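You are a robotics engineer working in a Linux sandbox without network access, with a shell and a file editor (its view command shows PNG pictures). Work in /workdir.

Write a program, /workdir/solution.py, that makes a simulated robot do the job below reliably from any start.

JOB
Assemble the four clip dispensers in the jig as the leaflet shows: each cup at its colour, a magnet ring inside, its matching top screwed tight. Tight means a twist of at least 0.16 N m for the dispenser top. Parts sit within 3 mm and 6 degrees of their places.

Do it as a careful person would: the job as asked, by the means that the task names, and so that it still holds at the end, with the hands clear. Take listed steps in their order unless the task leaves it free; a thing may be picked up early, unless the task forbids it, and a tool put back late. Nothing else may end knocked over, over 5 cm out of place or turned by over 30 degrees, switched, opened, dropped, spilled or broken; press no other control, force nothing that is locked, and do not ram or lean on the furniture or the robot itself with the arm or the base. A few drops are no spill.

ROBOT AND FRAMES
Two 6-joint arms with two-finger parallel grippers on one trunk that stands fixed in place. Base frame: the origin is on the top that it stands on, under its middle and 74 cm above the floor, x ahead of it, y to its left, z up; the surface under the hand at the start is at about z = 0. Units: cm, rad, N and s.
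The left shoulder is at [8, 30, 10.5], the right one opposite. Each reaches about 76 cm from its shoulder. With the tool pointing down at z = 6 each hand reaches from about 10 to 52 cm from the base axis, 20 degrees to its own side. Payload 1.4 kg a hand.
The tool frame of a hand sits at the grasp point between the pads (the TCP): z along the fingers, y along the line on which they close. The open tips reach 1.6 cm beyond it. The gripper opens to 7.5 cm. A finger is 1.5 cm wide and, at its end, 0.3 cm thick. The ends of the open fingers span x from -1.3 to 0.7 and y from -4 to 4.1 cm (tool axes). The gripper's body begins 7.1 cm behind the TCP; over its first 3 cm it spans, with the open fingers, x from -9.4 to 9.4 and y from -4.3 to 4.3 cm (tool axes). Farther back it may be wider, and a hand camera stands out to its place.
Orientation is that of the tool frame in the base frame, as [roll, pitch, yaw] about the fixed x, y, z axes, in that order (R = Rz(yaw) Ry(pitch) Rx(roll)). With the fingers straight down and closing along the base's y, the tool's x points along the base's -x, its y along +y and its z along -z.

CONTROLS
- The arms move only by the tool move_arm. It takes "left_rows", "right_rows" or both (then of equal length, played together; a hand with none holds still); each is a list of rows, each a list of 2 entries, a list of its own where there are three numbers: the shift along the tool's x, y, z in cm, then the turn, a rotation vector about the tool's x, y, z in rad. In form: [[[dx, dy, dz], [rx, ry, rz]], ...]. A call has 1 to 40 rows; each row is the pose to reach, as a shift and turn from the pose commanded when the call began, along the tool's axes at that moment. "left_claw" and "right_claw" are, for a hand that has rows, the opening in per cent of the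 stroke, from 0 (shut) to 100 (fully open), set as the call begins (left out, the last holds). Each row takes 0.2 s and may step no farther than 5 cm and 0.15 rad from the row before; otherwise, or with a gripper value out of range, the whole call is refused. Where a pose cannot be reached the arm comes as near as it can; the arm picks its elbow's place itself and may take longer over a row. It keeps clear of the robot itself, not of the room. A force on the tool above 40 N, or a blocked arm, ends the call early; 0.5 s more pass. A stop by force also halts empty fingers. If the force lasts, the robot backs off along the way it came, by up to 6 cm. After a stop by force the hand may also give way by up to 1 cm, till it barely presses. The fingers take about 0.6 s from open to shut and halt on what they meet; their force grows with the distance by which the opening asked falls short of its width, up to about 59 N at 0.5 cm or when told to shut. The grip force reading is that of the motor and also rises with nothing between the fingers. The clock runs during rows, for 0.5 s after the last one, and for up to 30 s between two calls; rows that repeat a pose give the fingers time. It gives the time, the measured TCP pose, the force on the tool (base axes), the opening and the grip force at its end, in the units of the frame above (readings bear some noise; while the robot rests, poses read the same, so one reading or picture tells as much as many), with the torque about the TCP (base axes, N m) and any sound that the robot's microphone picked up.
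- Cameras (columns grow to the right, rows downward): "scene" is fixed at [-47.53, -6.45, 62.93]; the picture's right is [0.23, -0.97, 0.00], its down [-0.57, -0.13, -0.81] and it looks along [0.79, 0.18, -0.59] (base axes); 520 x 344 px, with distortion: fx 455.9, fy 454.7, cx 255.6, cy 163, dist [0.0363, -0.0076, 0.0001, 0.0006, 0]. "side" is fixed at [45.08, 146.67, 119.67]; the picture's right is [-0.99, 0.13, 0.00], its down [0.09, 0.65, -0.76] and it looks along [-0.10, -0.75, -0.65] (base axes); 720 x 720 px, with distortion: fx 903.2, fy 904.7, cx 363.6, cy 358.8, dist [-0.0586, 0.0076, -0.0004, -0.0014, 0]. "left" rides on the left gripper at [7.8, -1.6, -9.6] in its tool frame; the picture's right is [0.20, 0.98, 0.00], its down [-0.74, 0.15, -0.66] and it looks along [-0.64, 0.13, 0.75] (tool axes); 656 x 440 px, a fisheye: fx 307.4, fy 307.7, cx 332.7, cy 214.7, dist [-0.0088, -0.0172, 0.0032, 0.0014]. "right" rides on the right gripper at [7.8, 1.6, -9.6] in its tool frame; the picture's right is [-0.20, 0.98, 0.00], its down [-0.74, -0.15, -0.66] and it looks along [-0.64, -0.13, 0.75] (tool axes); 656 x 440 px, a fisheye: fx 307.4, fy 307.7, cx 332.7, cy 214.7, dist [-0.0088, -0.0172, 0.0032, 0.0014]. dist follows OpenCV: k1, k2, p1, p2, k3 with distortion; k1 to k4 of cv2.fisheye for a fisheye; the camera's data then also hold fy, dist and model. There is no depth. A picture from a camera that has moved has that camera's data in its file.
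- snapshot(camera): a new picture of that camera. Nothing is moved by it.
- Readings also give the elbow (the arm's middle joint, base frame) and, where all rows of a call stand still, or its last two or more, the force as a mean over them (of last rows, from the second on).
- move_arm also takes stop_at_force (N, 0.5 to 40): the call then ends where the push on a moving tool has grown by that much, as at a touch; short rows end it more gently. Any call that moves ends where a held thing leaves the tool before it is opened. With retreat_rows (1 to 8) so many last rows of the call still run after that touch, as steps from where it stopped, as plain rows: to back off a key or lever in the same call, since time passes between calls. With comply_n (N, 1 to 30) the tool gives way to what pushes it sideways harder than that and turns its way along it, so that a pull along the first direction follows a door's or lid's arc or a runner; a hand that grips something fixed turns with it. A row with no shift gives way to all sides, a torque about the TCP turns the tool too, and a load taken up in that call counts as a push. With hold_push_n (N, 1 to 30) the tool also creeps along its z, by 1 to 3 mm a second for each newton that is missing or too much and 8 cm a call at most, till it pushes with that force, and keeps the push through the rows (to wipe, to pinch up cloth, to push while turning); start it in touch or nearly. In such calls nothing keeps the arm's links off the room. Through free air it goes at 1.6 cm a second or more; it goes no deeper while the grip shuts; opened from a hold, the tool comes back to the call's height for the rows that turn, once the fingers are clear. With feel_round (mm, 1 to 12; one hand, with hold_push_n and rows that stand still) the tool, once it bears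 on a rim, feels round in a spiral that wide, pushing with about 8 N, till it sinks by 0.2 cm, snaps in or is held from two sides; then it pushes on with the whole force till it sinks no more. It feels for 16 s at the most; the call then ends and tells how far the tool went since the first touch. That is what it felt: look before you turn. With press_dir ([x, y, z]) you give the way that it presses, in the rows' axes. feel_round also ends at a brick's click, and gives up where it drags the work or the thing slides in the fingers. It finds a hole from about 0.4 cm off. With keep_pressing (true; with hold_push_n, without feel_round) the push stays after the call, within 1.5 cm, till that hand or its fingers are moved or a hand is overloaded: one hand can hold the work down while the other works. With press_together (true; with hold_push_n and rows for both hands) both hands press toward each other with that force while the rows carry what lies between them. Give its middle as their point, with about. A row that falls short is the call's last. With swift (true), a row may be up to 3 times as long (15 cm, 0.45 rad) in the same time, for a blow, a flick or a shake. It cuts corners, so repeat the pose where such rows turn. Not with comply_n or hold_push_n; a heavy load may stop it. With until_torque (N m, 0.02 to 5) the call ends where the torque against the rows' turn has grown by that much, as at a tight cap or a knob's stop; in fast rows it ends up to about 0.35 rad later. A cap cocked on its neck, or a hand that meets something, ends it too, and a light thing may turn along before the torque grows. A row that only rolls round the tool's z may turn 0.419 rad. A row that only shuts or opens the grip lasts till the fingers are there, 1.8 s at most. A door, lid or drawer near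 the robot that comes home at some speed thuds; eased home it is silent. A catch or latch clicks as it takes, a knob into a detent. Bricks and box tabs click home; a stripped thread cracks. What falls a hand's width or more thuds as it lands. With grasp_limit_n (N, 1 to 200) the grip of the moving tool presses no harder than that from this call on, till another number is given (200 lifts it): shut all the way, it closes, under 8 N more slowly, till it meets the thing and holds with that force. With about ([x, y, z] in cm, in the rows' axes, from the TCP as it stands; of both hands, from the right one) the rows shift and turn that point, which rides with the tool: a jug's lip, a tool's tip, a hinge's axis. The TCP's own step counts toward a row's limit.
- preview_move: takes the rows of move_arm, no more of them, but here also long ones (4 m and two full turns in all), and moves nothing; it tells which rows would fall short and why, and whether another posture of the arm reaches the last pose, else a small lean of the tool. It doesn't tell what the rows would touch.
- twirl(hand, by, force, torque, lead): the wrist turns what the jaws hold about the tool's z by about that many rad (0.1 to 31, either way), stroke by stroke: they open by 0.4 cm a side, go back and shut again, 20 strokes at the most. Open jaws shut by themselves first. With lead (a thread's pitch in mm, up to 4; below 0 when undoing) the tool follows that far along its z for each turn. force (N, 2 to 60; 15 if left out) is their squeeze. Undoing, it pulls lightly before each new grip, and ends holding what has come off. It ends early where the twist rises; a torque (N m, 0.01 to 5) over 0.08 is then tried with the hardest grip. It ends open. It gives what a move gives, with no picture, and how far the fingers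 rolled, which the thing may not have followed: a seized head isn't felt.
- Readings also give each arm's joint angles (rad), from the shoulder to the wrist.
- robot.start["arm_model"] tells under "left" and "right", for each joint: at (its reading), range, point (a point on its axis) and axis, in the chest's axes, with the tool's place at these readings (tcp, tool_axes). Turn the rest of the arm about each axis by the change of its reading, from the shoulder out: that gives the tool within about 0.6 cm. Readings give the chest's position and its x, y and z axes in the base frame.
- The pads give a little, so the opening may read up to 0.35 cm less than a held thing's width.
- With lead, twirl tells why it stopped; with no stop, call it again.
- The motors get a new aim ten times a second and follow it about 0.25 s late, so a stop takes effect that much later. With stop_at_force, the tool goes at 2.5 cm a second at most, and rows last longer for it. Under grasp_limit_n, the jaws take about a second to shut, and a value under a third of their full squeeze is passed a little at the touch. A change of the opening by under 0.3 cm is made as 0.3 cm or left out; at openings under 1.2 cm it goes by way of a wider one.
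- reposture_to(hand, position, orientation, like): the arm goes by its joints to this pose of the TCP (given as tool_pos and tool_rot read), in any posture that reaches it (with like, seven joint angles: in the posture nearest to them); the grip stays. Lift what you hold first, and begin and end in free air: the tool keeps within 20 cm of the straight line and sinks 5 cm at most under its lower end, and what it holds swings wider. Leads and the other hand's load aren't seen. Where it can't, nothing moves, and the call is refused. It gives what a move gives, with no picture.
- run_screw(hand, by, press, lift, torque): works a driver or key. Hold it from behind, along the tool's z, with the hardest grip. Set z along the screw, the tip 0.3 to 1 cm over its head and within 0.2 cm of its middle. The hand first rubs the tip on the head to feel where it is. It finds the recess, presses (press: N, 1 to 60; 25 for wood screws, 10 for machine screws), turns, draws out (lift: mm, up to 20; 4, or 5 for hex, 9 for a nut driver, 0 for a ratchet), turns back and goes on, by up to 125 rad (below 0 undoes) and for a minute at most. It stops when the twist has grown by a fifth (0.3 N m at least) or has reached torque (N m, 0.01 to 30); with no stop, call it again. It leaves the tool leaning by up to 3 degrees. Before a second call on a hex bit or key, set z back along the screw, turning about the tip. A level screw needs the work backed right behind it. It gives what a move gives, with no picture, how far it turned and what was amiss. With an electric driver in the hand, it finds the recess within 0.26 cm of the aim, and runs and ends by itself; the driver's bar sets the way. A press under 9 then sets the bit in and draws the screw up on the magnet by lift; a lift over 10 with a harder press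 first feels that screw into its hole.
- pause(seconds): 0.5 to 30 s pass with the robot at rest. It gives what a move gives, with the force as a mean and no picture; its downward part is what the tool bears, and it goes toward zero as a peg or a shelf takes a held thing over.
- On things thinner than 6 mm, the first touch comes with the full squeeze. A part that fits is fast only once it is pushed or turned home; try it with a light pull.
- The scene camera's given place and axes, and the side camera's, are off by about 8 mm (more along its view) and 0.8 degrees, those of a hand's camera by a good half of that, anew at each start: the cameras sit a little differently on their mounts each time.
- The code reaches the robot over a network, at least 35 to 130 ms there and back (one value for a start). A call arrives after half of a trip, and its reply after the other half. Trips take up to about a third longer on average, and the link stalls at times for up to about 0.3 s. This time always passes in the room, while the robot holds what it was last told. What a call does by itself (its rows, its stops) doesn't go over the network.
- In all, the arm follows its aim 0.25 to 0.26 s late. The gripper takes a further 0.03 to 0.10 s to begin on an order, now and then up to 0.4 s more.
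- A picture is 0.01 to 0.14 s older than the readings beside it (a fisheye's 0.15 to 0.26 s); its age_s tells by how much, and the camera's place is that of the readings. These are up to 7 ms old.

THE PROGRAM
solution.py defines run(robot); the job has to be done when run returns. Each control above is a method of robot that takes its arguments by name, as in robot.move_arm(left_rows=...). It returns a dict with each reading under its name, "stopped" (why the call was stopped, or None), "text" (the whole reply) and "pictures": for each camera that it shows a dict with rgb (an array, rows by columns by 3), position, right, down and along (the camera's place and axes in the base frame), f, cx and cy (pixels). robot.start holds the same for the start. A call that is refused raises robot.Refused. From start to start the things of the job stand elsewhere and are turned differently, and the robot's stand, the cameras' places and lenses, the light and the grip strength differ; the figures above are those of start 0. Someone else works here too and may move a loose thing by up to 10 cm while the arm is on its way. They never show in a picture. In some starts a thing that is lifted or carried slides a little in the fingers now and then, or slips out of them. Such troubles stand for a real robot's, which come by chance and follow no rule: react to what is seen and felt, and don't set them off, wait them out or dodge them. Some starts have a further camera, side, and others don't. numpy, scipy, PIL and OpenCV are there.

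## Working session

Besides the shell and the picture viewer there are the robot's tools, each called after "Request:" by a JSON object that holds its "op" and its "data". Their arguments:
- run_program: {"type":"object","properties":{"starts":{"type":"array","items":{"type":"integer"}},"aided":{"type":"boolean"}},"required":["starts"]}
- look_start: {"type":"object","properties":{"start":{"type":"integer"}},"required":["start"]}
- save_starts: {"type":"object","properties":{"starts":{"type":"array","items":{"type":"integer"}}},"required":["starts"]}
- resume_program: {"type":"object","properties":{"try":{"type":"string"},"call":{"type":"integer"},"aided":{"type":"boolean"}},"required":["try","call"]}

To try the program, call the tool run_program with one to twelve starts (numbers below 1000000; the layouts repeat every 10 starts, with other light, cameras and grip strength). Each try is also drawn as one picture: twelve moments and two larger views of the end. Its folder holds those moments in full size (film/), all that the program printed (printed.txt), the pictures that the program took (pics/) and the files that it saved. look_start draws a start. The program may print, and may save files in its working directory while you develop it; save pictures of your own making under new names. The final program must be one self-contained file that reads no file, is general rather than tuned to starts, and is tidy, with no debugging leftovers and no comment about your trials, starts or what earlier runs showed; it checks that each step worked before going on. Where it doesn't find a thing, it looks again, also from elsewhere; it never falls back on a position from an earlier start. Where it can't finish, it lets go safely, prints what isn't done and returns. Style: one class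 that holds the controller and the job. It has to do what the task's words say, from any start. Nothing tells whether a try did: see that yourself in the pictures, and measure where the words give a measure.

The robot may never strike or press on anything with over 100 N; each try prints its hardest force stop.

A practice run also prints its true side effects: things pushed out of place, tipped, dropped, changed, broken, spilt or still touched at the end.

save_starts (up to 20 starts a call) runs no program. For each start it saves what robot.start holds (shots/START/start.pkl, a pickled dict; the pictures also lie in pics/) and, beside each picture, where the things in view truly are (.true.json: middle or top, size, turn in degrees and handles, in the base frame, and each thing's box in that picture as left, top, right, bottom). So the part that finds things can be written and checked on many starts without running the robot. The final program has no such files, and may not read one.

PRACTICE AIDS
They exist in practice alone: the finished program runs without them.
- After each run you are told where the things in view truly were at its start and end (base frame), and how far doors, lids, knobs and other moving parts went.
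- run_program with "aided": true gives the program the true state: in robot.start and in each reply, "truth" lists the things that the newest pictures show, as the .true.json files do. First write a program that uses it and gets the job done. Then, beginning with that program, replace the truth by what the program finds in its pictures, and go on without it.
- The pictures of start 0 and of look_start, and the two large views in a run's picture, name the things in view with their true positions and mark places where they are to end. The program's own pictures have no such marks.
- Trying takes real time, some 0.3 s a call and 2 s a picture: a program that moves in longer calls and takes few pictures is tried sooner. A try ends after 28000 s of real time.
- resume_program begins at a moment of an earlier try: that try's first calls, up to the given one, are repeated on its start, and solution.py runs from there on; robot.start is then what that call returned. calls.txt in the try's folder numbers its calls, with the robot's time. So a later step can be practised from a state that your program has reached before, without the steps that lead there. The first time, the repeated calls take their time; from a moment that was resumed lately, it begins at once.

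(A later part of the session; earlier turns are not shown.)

View /workdir/v/a.png

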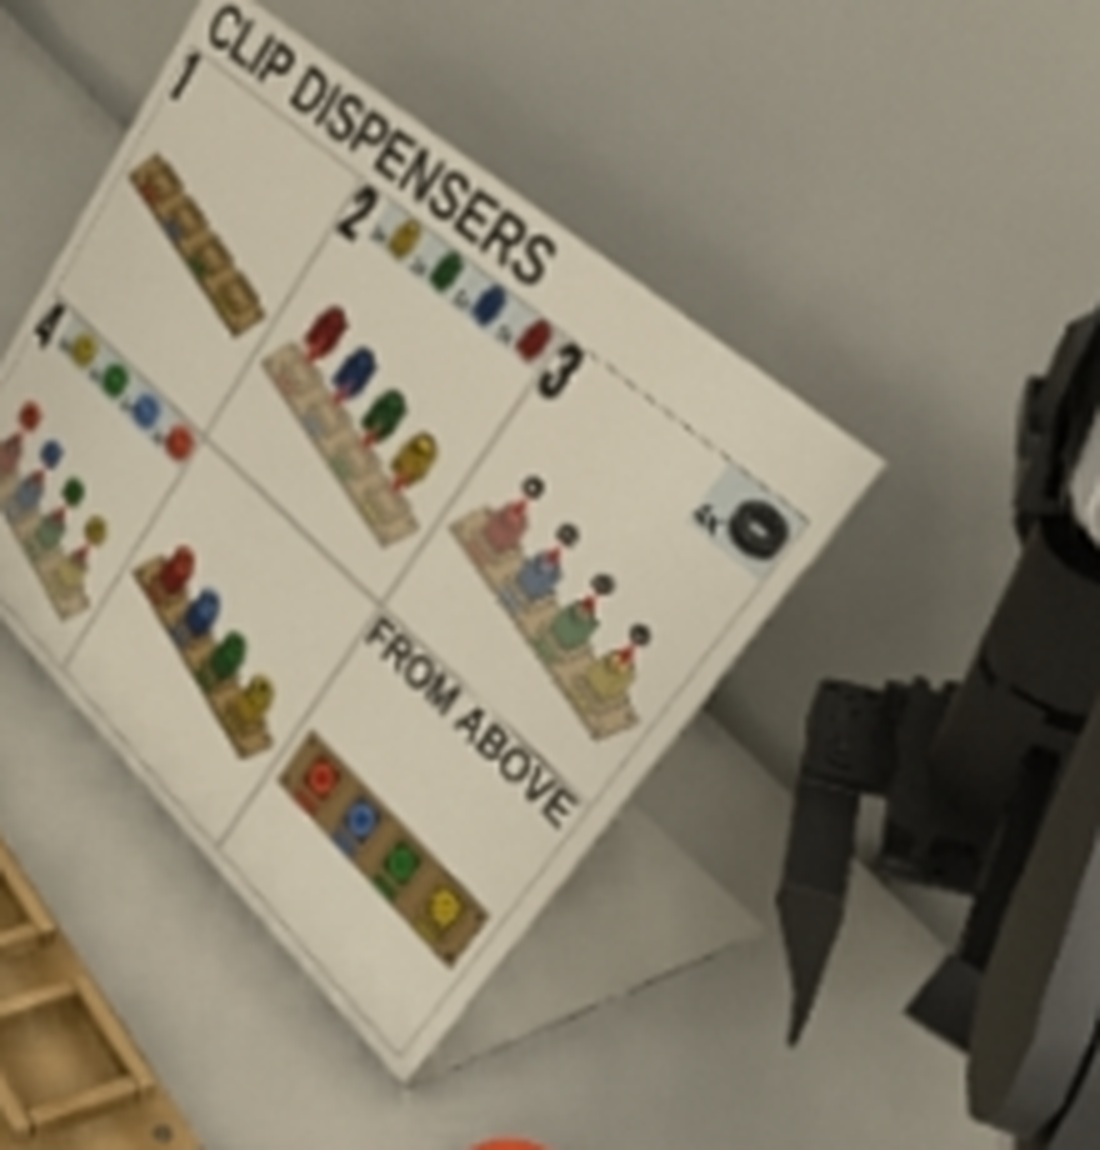

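```bash
cd /workdir; python3 -c "
from PIL import Image
for cam,sz in (('left',(656,440)),):
    W=Image.new('RGB',(sz[0]*3,sz[1]*3))
    for i in range(9):
        W.paste(Image.open(f'shots/{i+1}/pics/000_{cam}.png'),((i%3)*sz[0],(i//3)*sz[1]))
    W.save(f'v/{cam}.png')
"; python3 -c "import cv2,scipy,numpy; print(cv2.__version__,scipy.__version__,numpy.__version__)"; python3 -c "import matplotlib; print(matplotlib.__version__)"; python3 -c "import torch"; python3 -c "import sklearn"; free -g; which gcc g++
```

```text
4.12.0 1.16.1 2.3.5
               total        used        free      shared  buff/cache   available
Mem:               3           0           3           0           0           3
Swap:              0           0           0Traceback (most recent call last):
  File "<string>", line 1, in <module>
    import matplotlib; print(matplotlib.__version__)
    ^^^^^^^^^^^^^^^^^
ModuleNotFoundError: No module named 'matplotlib'
Traceback (most recent call last):
  File "<string>", line 1, in <module>
    import torch
ModuleNotFoundError: No module named 'torch'
Traceback (most recent call last):
  File "<string>", line 1, in <module>
    import sklearn
ModuleNotFoundError: No module named 'sklearn'
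which: no gcc in (/usr/local/sbin:/usr/local/bin:/usr/sbin:/usr/bin:/sbin:/bin)
which: no g++ in (/usr/local/sbin:/usr/local/bin:/usr/sbin:/usr/bin:/sbin:/bin)
```

View /workdir/v/left.png

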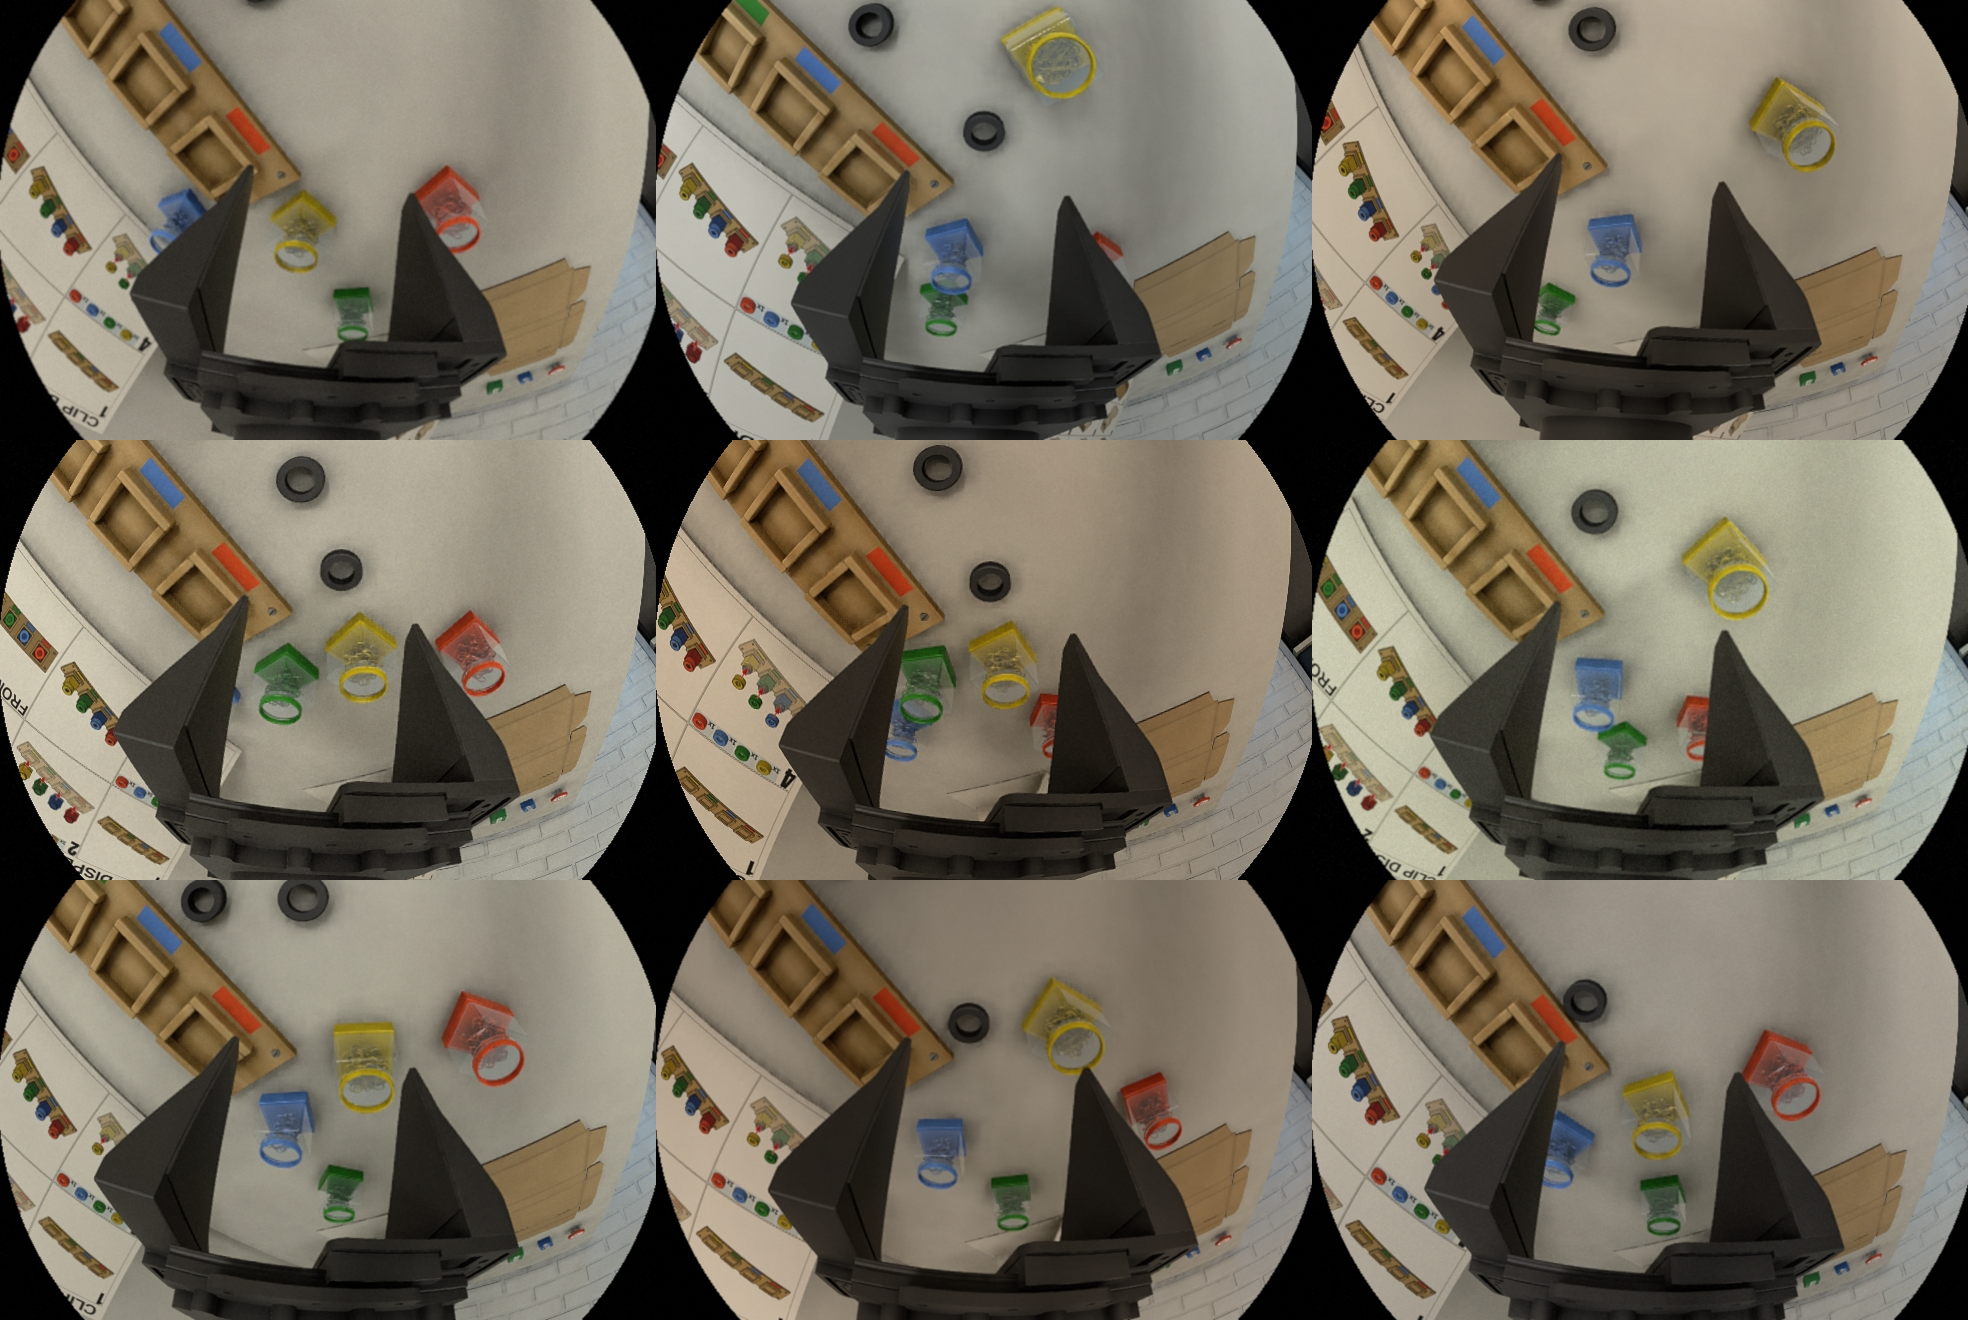

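View /workdir/runs/002_start1/pics/000_side.png

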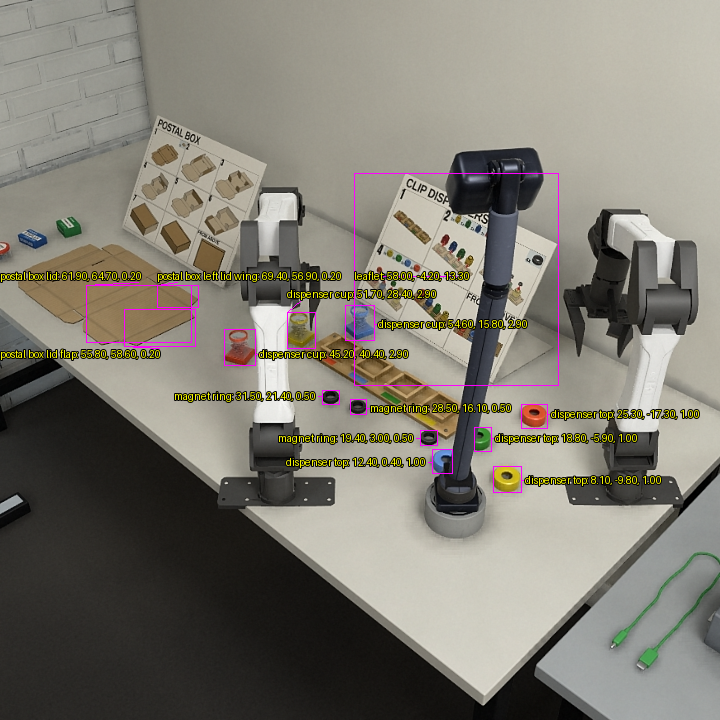

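```bash
cd /workdir; python3 -c "
from PIL import Image
a=Image.open('shots/2/pics/000_left.png').crop((330,0,460,120)).resize((780,720),Image.BICUBIC)
b=Image.open('shots/6/pics/000_left.png').crop((350,65,480,185)).resize((780,720),Image.BICUBIC)
W=Image.new('RGB',(1560,720)); W.paste(a,(0,0)); W.paste(b,(780,0)); W.save('v/a.png')
"
```

```text
(no output)
```

View /workdir/v/a.png

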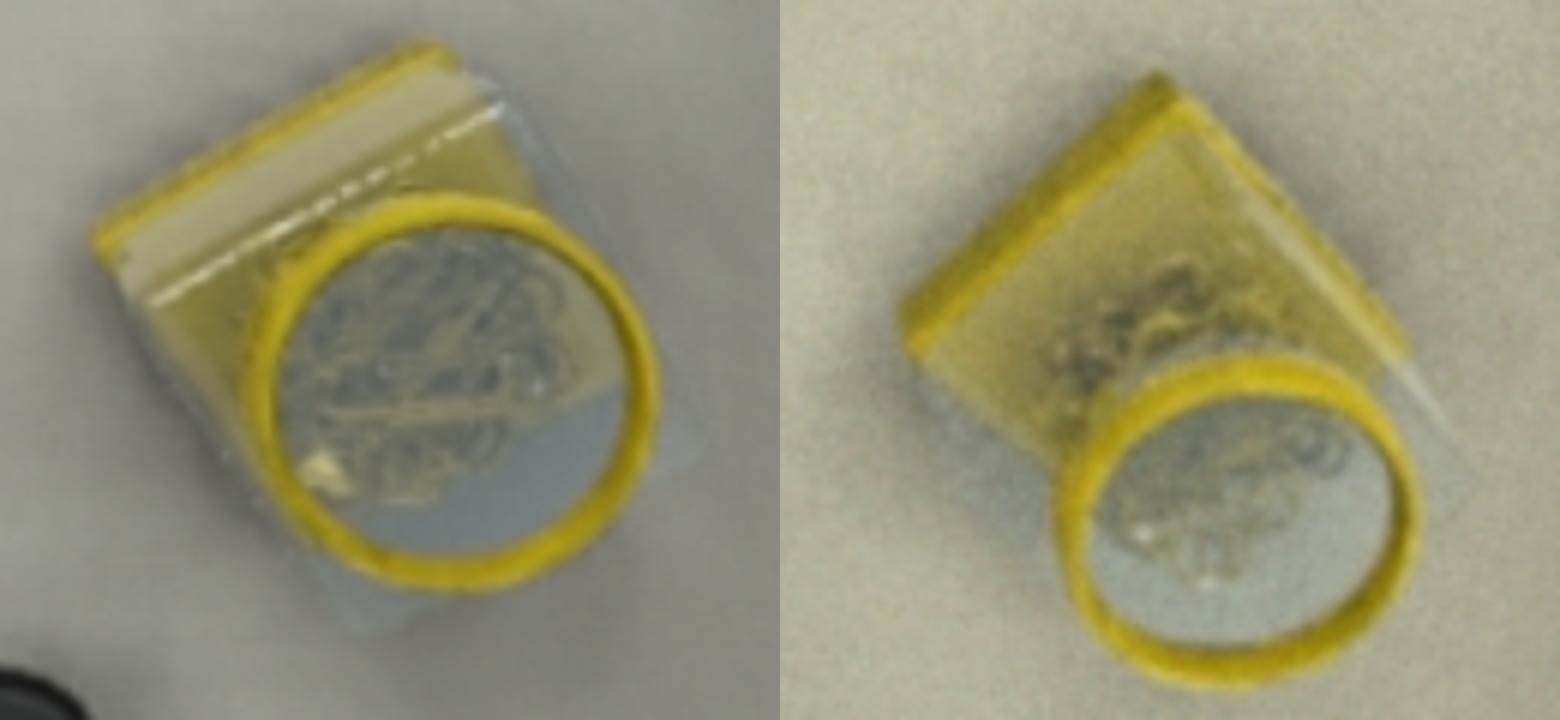

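```bash
cd /workdir; cat > lib0.py <<'EOF'
import numpy as np, pickle, time
from scipy.spatial.transform import Rotation as Rot
def pose_of(r, h):
    T=np.eye(4); T[:3,:3]=Rot.from_euler('xyz', r[h+'_tool_rot']).as_matrix(); T[:3,3]=r[h+'_tool_pos']; return T
def down(pos, yaw=0.0, tilt=0.0):
    T=np.eye(4)
    T[:3,:3]=Rot.from_euler('z',yaw).as_matrix()@Rot.from_euler('y',-tilt).as_matrix()@np.diag([-1.,1,-1])
    T[:3,3]=pos; return T
class Ex:
    def __init__(s, robot):
        s.robot=robot; s.r=robot.start; s.cmd={h:pose_of(s.r,h) for h in ('left','right')}; s.log=[]
    def go(s,h,T,step=3.0,turn=0.1,hold=1,claw=None,**kw):
        A=s.cmd[h]; D=np.linalg.inv(A)@T
        rv=Rot.from_matrix(D[:3,:3]).as_rotvec(); d=D[:3,3]
        n=int(max(1,np.ceil(np.linalg.norm(d)/step),np.ceil(np.linalg.norm(rv)/turn)))
        rows=[[(d*(i+1)/n).tolist(),(rv*(i+1)/n).tolist()] for i in range(n)]
        rows+= [rows[-1]]*hold
        a={h+'_rows':rows}
        if claw is not None: a[h+'_claw']=claw
        t=time.time()
        s.r=s.robot.move_arm(**a,**kw); s.cmd[h]=T
        P=pose_of(s.r,h); E=np.linalg.inv(T)@P
        print('go',h,T[:3,3].round(2),'err',(P[:3,3]-T[:3,3]).round(2),np.degrees(Rot.from_matrix(E[:3,:3]).as_rotvec()).round(2),'F',s.r[h+'_wrist_force'],'w',s.r[h+'_gripper_width'],s.r['stopped'],list(s.r.get('pictures',{})),'t',s.r['t'],round(time.time()-t,2))
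        return s.r
    def snap(s,cam):
        t=time.time()
        r=s.robot.snapshot(camera=cam)
        s.log.append(dict(cam=cam,r=dict(r),last={k:v for k,v in s.r.items() if k!='pictures'},cmd=dict(s.cmd)))
        print('snap',cam,round(time.time()-t,2))
        return r
    def save(s):
        pickle.dump(s.log,open('log.pkl','wb'))
EOF
cat lib0.py > solution.py; cat >> solution.py <<'EOF'
def run(robot):
    e=Ex(robot)
    r=e.go('left',down([38,25,16]))
    print(r['text']); print(r.keys())
    r=e.snap('left'); print(r['text']); print(r.keys())
    for p,yaw,tilt in [([35,15,14],0,0),([30,8,12],-0.7,0),([25,0,12],-0.7,0),([36,12,8],-0.7,0),([36,12,8],0.7,0),([42,20,8],-0.7,0),([34,27,6],0,0),([50,27,12],0,0.5),([53,28,9],0,0.5),([45,37,12],0.3,0.2),([30,20,18],-0.5,0),([18,10,12],-1.0,0)]:
        e.go('left',down(p,yaw,tilt)); e.snap('left')
    e.go('left',down([30,20,14],-0.5,0),claw=0,hold=4); e.snap('left')
    e.go('left',down([30,20,14],-0.5,0),claw=50,hold=4); e.snap('left')
    e.snap('side')
    print(robot.preview_move(left_rows=[[[-30,0,0],[0,0,0]]]))
    e.save()
EOF
```

```text
(no output)
```

Request:
{"op": "run_program", "data": {"starts": [0], "aided": true}}

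```text
start 0: the program ran to its end; ended at 34 s after 32 calls; force stops 0; side effects: none; picture: runs/003_start0/film.png
truly, at the start (base frame, cm): dispenser cup middle [54.8, 43.9, 2.9], turned -146.0 degrees; magnet ring middle [33.9, 27.8, 0.5], turned -45.0 degrees; dispenser cup middle [57.8, 16.5, 2.9], turned -124.0 degrees; magnet ring middle [36.9, 21.8, 0.5], turned -67.0 degrees; dispenser cup middle [54.1, 28.0, 2.9], turned -101.0 degrees; magnet ring middle [32.5, 17.2, 0.5], turned -36.0 degrees; dispenser cup middle [51.4, 37.3, 2.9], turned -143.0 degrees; magnet ring middle [26.3, 11.0, 0.5], turned -23.0 degrees; dispenser top middle [9.4, -17.6, 1.0], turned -80.0 degrees; dispenser top middle [15.2, 11.4, 1.0], turned -75.0 degrees; dispenser top middle [13.4, -2.5, 1.0], turned -46.0 degrees; dispenser top middle [19.4, -7.2, 1.0], turned -23.0 degrees; leaflet middle [56.6, -8.8, 13.3], turned -136.0 degrees; postal box lid flap middle [55.8, 58.6, 0.2], turned to 0.0 degrees (shut 90.0, open 0.0); postal box left lid wing middle [69.4, 56.9, 0.2], turned to 0.0 degrees (shut 90.0, open 0.0); postal box lid middle [61.9, 64.7, 0.2], turned to 0.0 degrees (shut 90.0, open 0.0)
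truly, at the end (base frame, cm): dispenser cup middle [54.8, 43.9, 2.9], turned -146.0 degrees; magnet ring middle [33.9, 27.8, 0.5], turned -45.0 degrees; dispenser cup middle [57.8, 16.5, 2.9], turned -124.0 degrees; magnet ring middle [36.9, 21.8, 0.5], turned -67.0 degrees; dispenser cup middle [54.1, 28.0, 2.9], turned -101.0 degrees; magnet ring middle [32.5, 17.2, 0.5], turned -36.0 degrees; dispenser cup middle [51.4, 37.3, 2.9], turned -143.0 degrees; magnet ring middle [26.3, 11.0, 0.5], turned -23.0 degrees; dispenser top middle [9.4, -17.6, 1.0], turned -80.0 degrees; dispenser top middle [15.2, 11.4, 1.0], turned -75.0 degrees; dispenser top middle [13.4, -2.5, 1.0], turned -46.0 degrees; dispenser top middle [19.4, -7.2, 1.0], turned -23.0 degrees; leaflet middle [56.6, -8.8, 13.3], turned -136.0 degrees
truly, parts that move: postal box lid flap turns from 90 (shut) to 0 (open) degrees: 0 at the start, 0 to 0 on the way, 0 at the end; postal box left lid wing turns from 90 (shut) to 0 (open) degrees: 0 at the start, 0 to 0 on the way, 0 at the end; postal box lid turns from 90 (shut) to 0 (open) degrees: 0 at the start, 0 to 0 on the way, 0 at the end
.91
go left [18. 10. 12.] err [ 0.07 -0.03  0.17] [0.2  0.17 0.61] F [1.7, -0.5, 0.8] w 7.5 None [] t 29.0 1.01
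snap left 0.94
go left [30. 20. 14.] err [-0.28  0.2  -0.15] [-0.32 -0.11 -0.42] F [-2.6, 0.3, -0.4] w 0.0 None [] t 31.7 1.17
snap left 1.07
go left [30. 20. 14.] err [-0.23  0.19 -0.15] [-0.26  0.   -0.37] F [-0.4, 1.1, -1.1] w 3.79 None [] t 33.6 0.85
snap left 0.96
snap side 1.11
{'stopped': None, 'text': 'left hand would fall short: row 1 (row 1: joint 4 at its end (1 is at the shoulder); short by 19.7 cm and 0.0 rad; no clear posture reaches the last pose from here)', 'left hand would fall short': 'row 1 (row 1: joint 4 at its end (1 is at the shoulder); short by 19.7 cm and 0.0 rad; no clear posture reaches the last pose from here)', 'truth': [{'name': 'dispenser cup', 'centre': [54.8, 43.9, 2.9], 'size': [4.6, 4.6, 5.8], 'yaw': -146.0, 'tilt': 0, 'foot_top_z': [0.0, 5.8]}, {'name': 'magnet ring', 'centre': [33.9, 27.8, 0.5], 'size': [3.2, 3.2, 1.0], 'yaw': -45.0, 'tilt': 0, 'foot_top_z': [0.0, 1.0]}, {'name': 'dispenser cup', 'centre': [57.8, 16.5, 2.9], 'size': [4.6, 4.6, 5.8], 'yaw': -124.0, 'tilt': 0, 'foot_top_z': [0.0, 5.8]}, {'name': 'magnet ring', 'centre': [36.9, 21.8, 0.5], 'size': [3.2, 3.2, 1.0], 'yaw': -67.0, 'tilt': 0, 'foot_top_z': [0.0, 1.0]}, {'name': 'dispenser cup', 'centre': [54.1, 28.0, 2.9], 'size': [4.6, 4.6, 5.8], 'yaw': -101.0, 'tilt': 0, 'foot_top_z': [0.0, 5.8]}, {'name': 'magnet ring', 'centre': [32.5, 17.2, 0.5], 'size': [3.2, 3.2, 1.0], 'yaw': -36.0, 'tilt': 0, 'foot_top_z': [0.0, 1.0]}, {'name': 'dispenser cup', 'centre': [51.4, 37.3, 2.9], 'size': [4.6, 4.6, 5.8], 'yaw': -143.0, 'tilt': 0, 'foot_top_z': [0.0, 5.8]}, {'name': 'magnet ring', 'centre': [26.3, 11.0, 0.5], 'size': [3.2, 3.2, 1.0], 'yaw': -23.0, 'tilt': 0, 'foot_top_z': [0.0, 1.0]}, {'name': 'dispenser top', 'centre': [9.4, -17.6, 1.0], 'size': [4.7, 4.7, 2.0], 'yaw': -80.0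, 'tilt': 0, 'foot_top_z': [0.0, 2.0]}, {'name': 'dispenser top', 'centre': [15.2, 11.4, 1.0], 'size': [4.7, 4.7, 2.0], 'yaw': -75.0, 'tilt': 0, 'foot_top_z': [0.0, 2.0]}, {'name': 'dispenser top', 'centre': [13.4, -2.5, 1.0], 'size': [4.7, 4.7, 2.0], 'yaw': -46.0, 'tilt': 0, 'foot_top_z': [0.0, 2.0]}, {'name': 'dispenser top', 'centre': [19.4, -7.2, 1.0], 'size': [4.7, 4.7, 2.0], 'yaw': -23.0, 'tilt': 0, 'foot_top_z': [0.0, 2.0]}, {'name': 'leaflet', 'centre': [56.6, -8.8, 13.3], 'size': [42.0, 19.3, 26.5], 'yaw': -136.0, 'tilt': 0, 'foot_top_z': [0.0, 26.5]}], 'pictures': {}}
```

```bash
cd /workdir; ls runs/003_start0 runs/003_start0/pics | head -80; cut -c1-260 runs/003_start0/printed.txt | head -100; cat runs/003_start0/calls.txt | cut -c1-200| head
```

```text
runs/003_start0:
calls.txt
film
film.png
log.pkl
pics
printed.txt
solution.py

runs/003_start0/pics:
000_left.json
000_left.png
000_right.json
000_right.png
000_scene.json
000_scene.png
000_side.json
000_side.png
002_left.json
002_left.png
004_left.json
004_left.png
007_left.json
007_left.png
009_left.json
009_left.png
011_left.json
011_left.png
014_left.json
014_left.png
016_left.json
016_left.png
019_left.json
019_left.png
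021_left.json
021_left.png
023_left.json
023_left.png
026_left.json
026_left.png
028_left.json
028_left.png
030_left.json
030_left.png
033_left.json
033_left.png
035_left.json
035_left.png
036_side.json
036_side.png
go left [38. 25. 16.] err [ 0.   -0.06 -1.08] [0.43 1.38 0.77] F [0.1, 0.3, -1.4] w 7.5 None [] t 1.2 0.58
t: 1.2
left_tool_pos: [38.0, 24.94, 14.92]
left_tool_rot: [-3.134, -0.024, 3.128]
left_wrist_force: [0.1, 0.3, -1.4]
left_ft_torque: [-0.01, -0.06, -0.04]
left_gripper_width: 7.5
left_gripper_force: 0.0
left_joint angles: [0.136, 0.405, 0.0, 1.244, 1.515, 1.562, 0.122]
left_elbow: [18.29, 28.29, 34.8]
right_tool_pos: [30.57, -29.44, 12.74]
right_tool_rot: [3.127, -0.002, 3.134]
right_wrist_force: [0.4, 0.8, 0.5]
right_ft_torque: [0.01, 0.01, -0.01]
right_gripper_width: 7.5
right_gripper_force: 0.1
right_joint angles: [0.01, 0.068, 0.0, 1.745, 1.33, 1.557, 0.017]
right_elbow: [9.79, -30.01, 36.8]
left joints allow a turn about the tool's z of: [2.269, -1.92]
chest position: [-0.0, 0.0, 10.51]
chest axes: [[1.0, 0.0, 0.0], [0.0, 1.0, 0.0], [0.0, 0.0, 1.0]]
dict_keys(['stopped', 'text', 't', 'left_tool_pos', 'left_tool_rot', 'left_wrist_force', 'left_ft_torque', 'left_gripper_width', 'left_gripper_force', 'left_joint angles', 'left_elbow', 'right_tool_pos', 'right_tool_rot', 'right_wrist_force', 'right_ft_torque'
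snap left 1.08
taken
dict_keys(['stopped', 'text', 'taken', 'truth', 'pictures'])
go left [35. 15. 14.] err [ 0.12  0.   -0.13] [0.2  0.69 0.72] F [2.4, -0.4, 1.9] w 7.5 None [] t 3.0 0.9
snap left 1.06
go left [30.  8. 12.] err [-0.08 -0.08  0.18] [ 0.5   0.28 -1.23] F [1.2, -2.1, 0.6] w 7.5 None [] t 5.3 1.37
snap left 1.15
go left [25.  0. 12.] err [-0.18  0.07  0.21] [ 0.61 -0.28  0.67] F [-1.7, 3.3, -1.8] w 7.5 None [] t 7.0 1.0
snap left 1.0
go left [36. 12.  8.] err [ 0.   -0.12  0.23] [ 0.09 -0.   -1.  ] F [1.2, -0.9, 0.8] w 7.5 None [] t 9.1 1.4
snap left 1.09
go left [36. 12.  8.] err [-0.17 -0.13 -0.45] [-0.9  0.5  1.4] F [1.6, -1.2, -0.2] w 7.5 None [] t 12.8 1.71
snap left 1.2
go left [42. 20.  8.] err [-0.25 -0.15  0.19] [-0.38 -0.63 -1.  ] F [-3.2, 1.7, -0.7] w 7.5 None [] t 16.5 1.64
snap left 0.94
go left [34. 27.  6.] err [-0.07  0.08 -0.12] [-0.39  1.08  1.18] F [2.3, -0.4, 0.6] w 7.5 None [] t 18.8 1.04
snap left 1.13
go left [50. 27. 12.] err [-0.9  -0.26 -0.08] [ 0.37  0.97 -0.44] F [-1.8, 0.2, -0.7] w 7.5 None [] t 20.9 0.96
snap left 0.91
go left [53. 28.  9.] err [-0.85 -0.15 -0.11] [-0.26  1.03 -0.43] F [-3.2, -0.1, -0.3] w 7.5 None [] t 22.3 0.57
snap left 0.92
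go left [45. 37. 12.] err [-0.1   0.26 -0.14] [-0.31 -0.46  0.86] F [-2.3, -0.5, -1.3] w 7.5 None [] t 24.2 0.81
snap left 1.05
go left [30. 20. 18.] err [ 0.52 -0.2  -0.47] [-0.32 -0.4  -0.65] F [2.0, -0.6, 0.9] w 7.5 None [] t 26.9 1.19
snap left 0.91
go left [18. 10. 12.] err [ 0.07 -0.03  0.17] [0.2  0.17 0.61] F [1.7, -0.5, 0.8] w 7.5 None [] t 29.0 1.01
snap left 0.94
go left [30. 20. 14.] err [-0.28  0.2  -0.15] [-0.32 -0.11 -0.42] F [-2.6, 0.3, -0.4] w 0.0 None [] t 31.7 1.17
snap left 1.07
go left [30. 20. 14.] err [-0.23  0.19 -0.15] [-0.26  0.   -0.37] F [-0.4, 1.1, -1.1] w 3.79 None [] t 33.6 0.85
snap left 0.96
snap side 1.11
{'stopped': None, 'text': 'left hand would fall short: row 1 (row 1: joint 4 at its end (1 is at the shoulder); short by 19.7 cm and 0.0 rad; no clear posture reaches the last pose from here)', 'left hand would fall short': 'row 1 (row 1: joint 4 at its end (1
1 1.2 s move_arm
2 1.3 s snapshot
3 3.0 s move_arm
4 3.1 s snapshot
5 5.3 s move_arm
6 5.4 s snapshot
7 7.0 s move_arm
8 7.1 s snapshot
9 9.1 s move_arm
10 9.2 s snapshot
```

View /workdir/runs/003_start0/film.png

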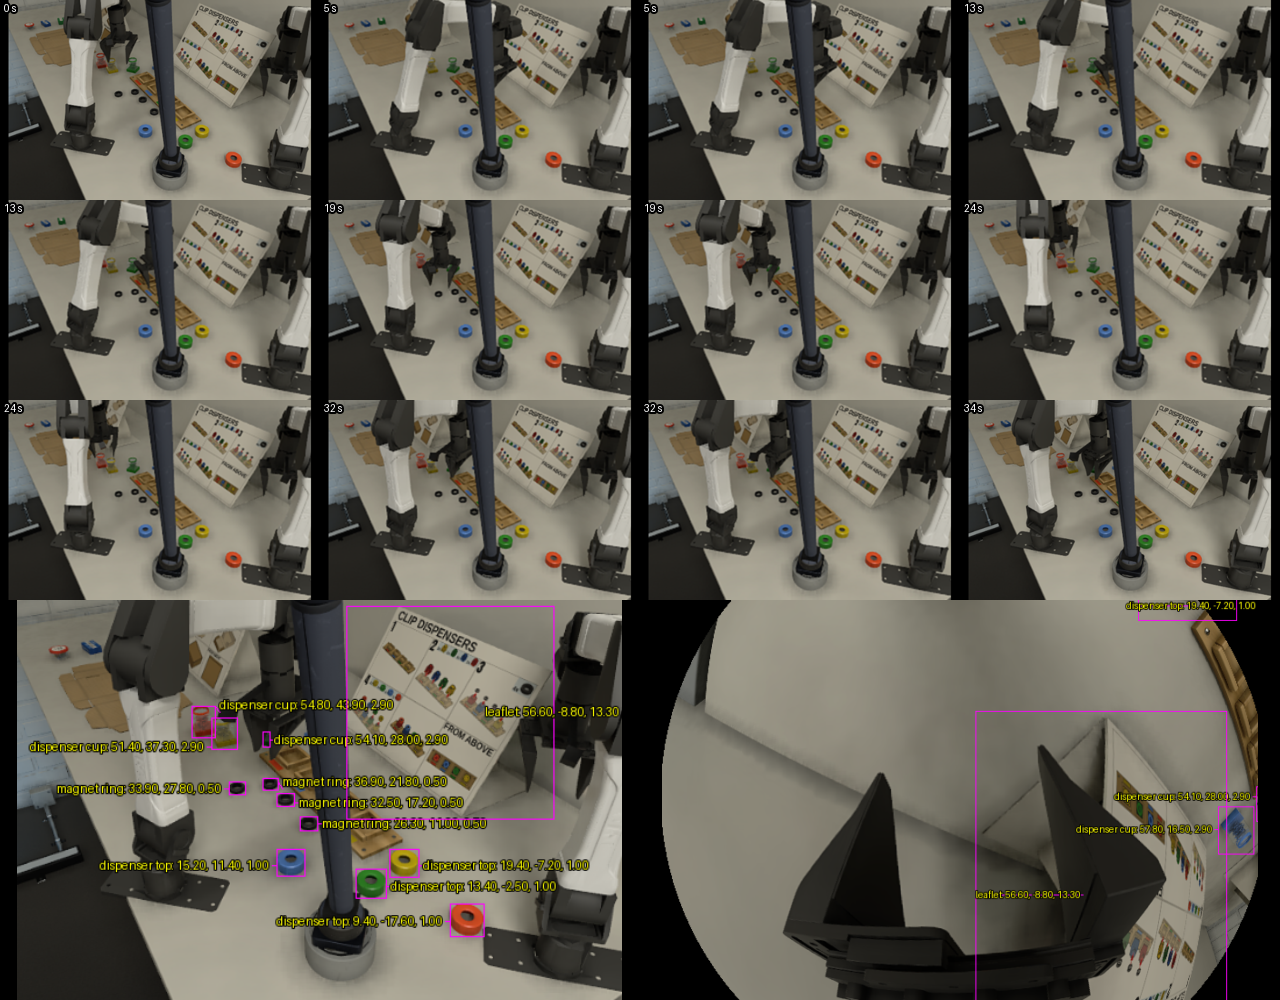

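```bash
cd /workdir; cat > mont.py <<'EOF'
import sys
from PIL import Image, ImageDraw
def mont(files,out,cols=3,scale=1.0):
    ims=[Image.open(f).convert('RGB') for f in files]
    w=int(max(i.width for i in ims)*scale); h=int(max(i.height for i in ims)*scale)
    rows=(len(ims)+cols-1)//cols
    W=Image.new('RGB',(w*cols,h*rows))
    for k,(im,f) in enumerate(zip(ims,files)):
        im=im.resize((int(im.width*scale),int(im.height*scale)),Image.LANCZOS)
        ImageDraw.Draw(im).text((3,3),f.split('/')[-1],fill=(255,255,0))
        W.paste(im,((k%cols)*w,(k//cols)*h))
    W.save(out)
if __name__=='__main__':
    mont(sys.argv[4:],sys.argv[1],int(sys.argv[2]),float(sys.argv[3]))
EOF
python3 mont.py v/a.png 3 1 $(ls runs/003_start0/pics/*left.png | sed -n 2,10p); python3 mont.py v/b.png 3 1 $(ls runs/003_start0/pics/*left.png | sed -n 11,16p)
```

```text
(no output)
```

View /workdir/v/a.png

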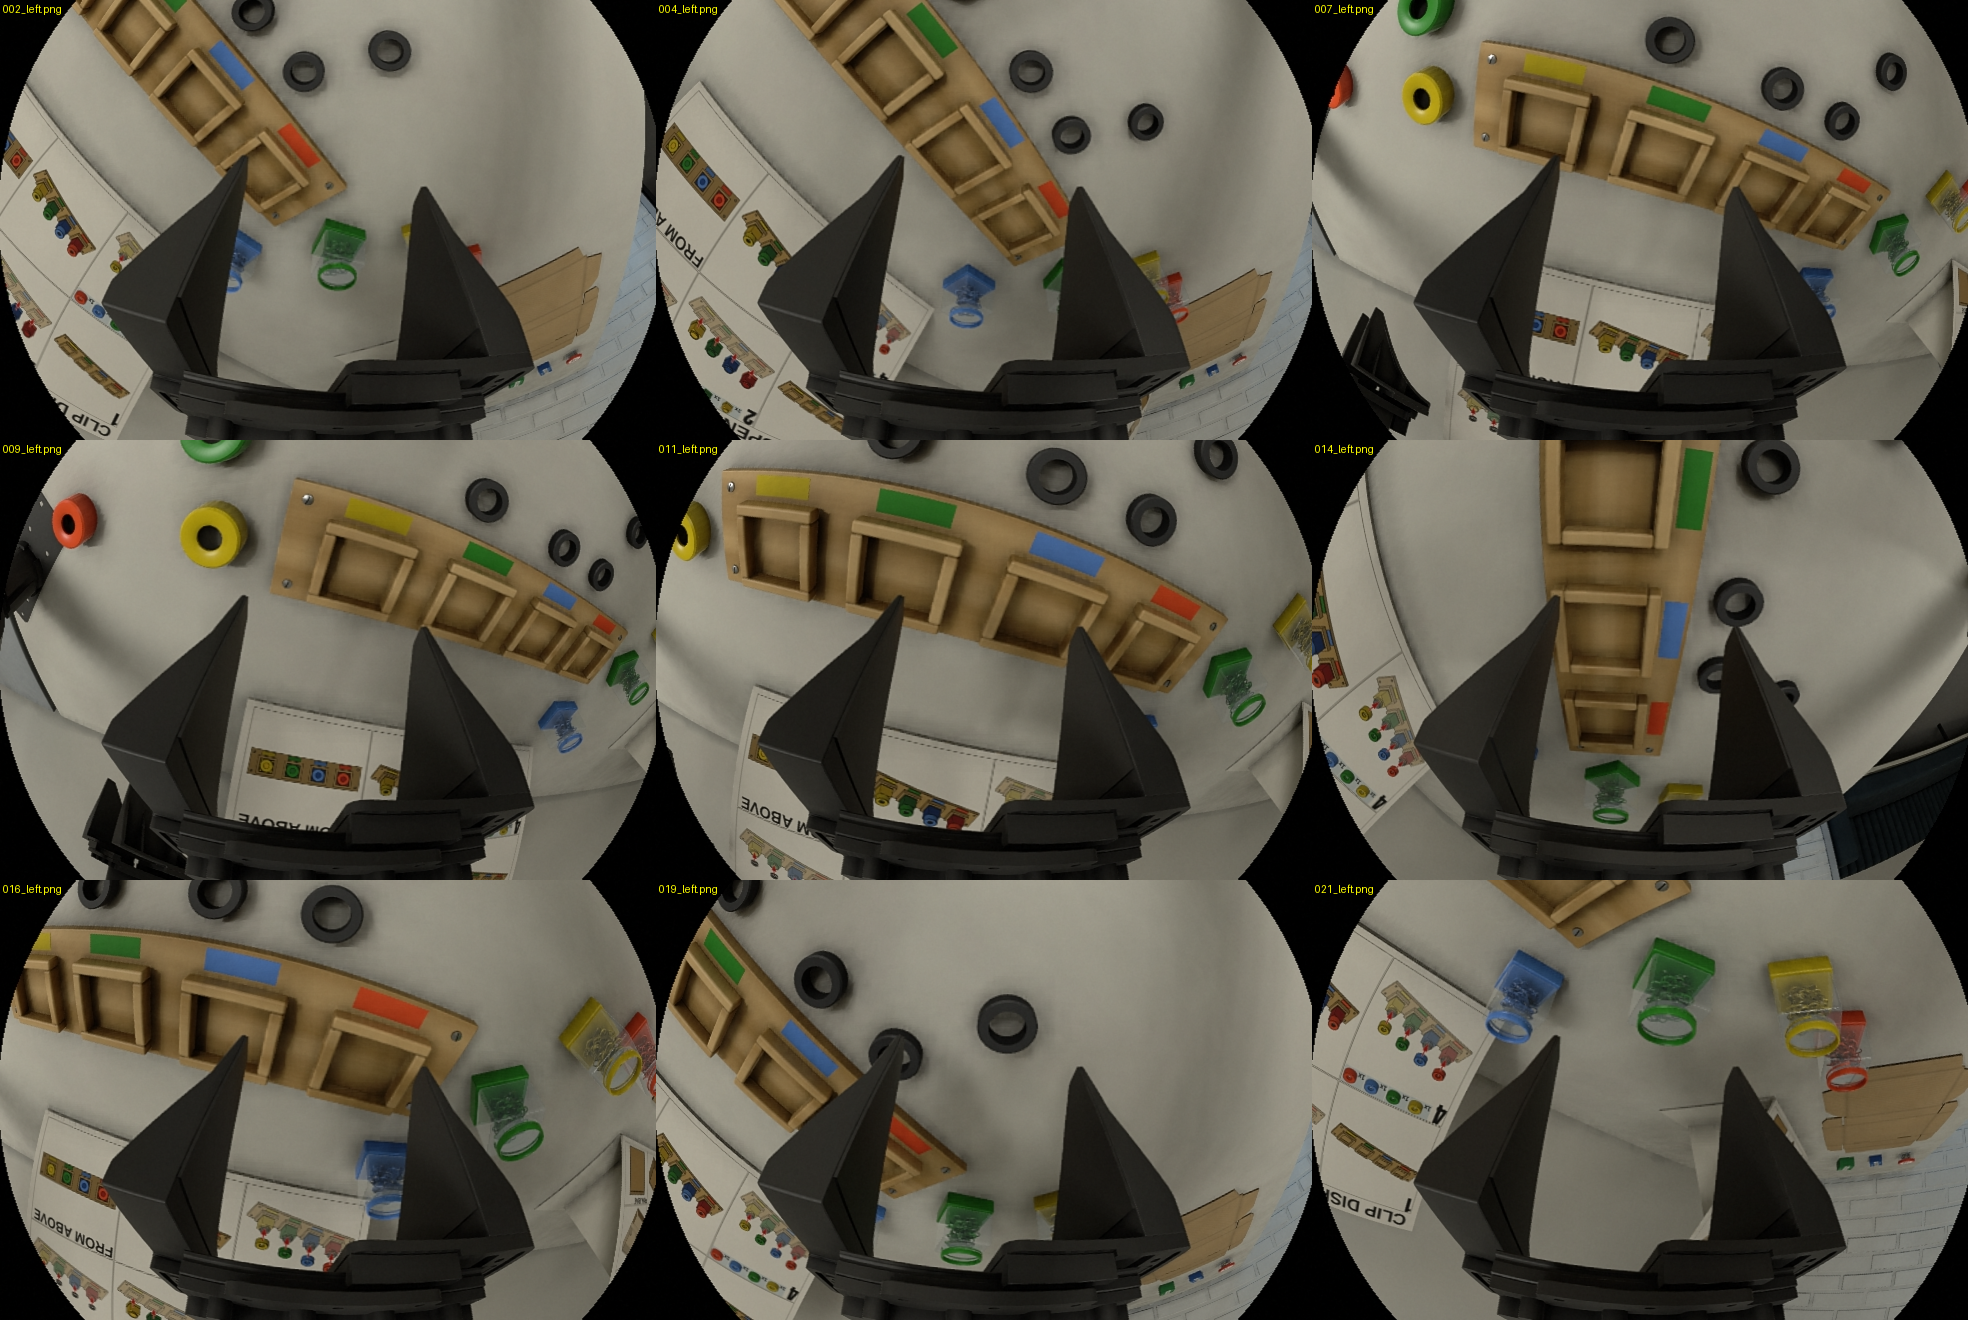

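View /workdir/v/b.png

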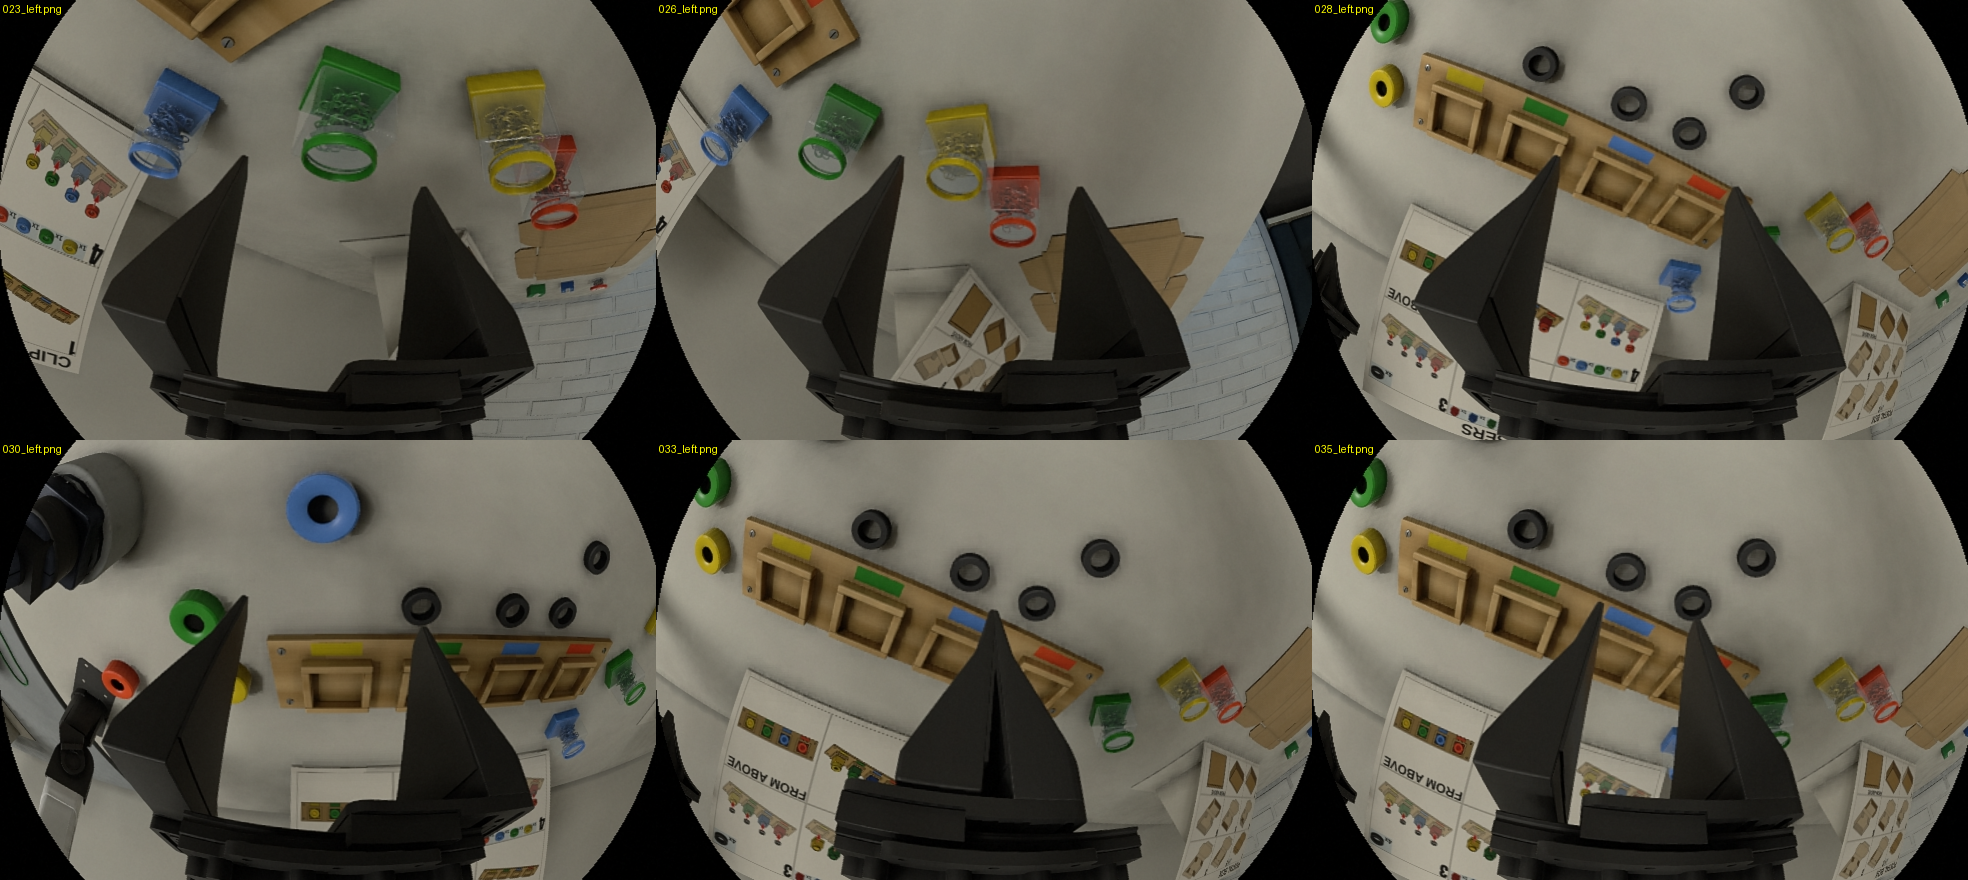

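```bash
cd /workdir; cat > crop.py <<'EOF'
import sys
from PIL import Image
# crop.py out scale file x0 y0 x1 y1 [file x0 y0 x1 y1 ...]
out=sys.argv[1]; s=float(sys.argv[2]); a=sys.argv[3:]; ims=[]
while a:
    f=a[0]; b=list(map(int,a[1:5])); a=a[5:]
    im=Image.open(f).convert('RGB').crop(b); ims.append(im.resize((int(im.width*s),int(im.height*s)),Image.BICUBIC))
W=Image.new('RGB',(sum(i.width for i in ims),max(i.height for i in ims))); x=0
for i in ims: W.paste(i,(x,0)); x+=i.width
W.save(out)
EOF
P=runs/003_start0/pics; python3 crop.py v/a.png 4 $P/011_left.png 50 0 470 230;  python3 crop.py v/b.png 5 $P/023_left.png 290 35 410 190 $P/030_left.png 275 20 375 120 $P/019_left.png 310 105 395 185
```

```text
(no output)
```

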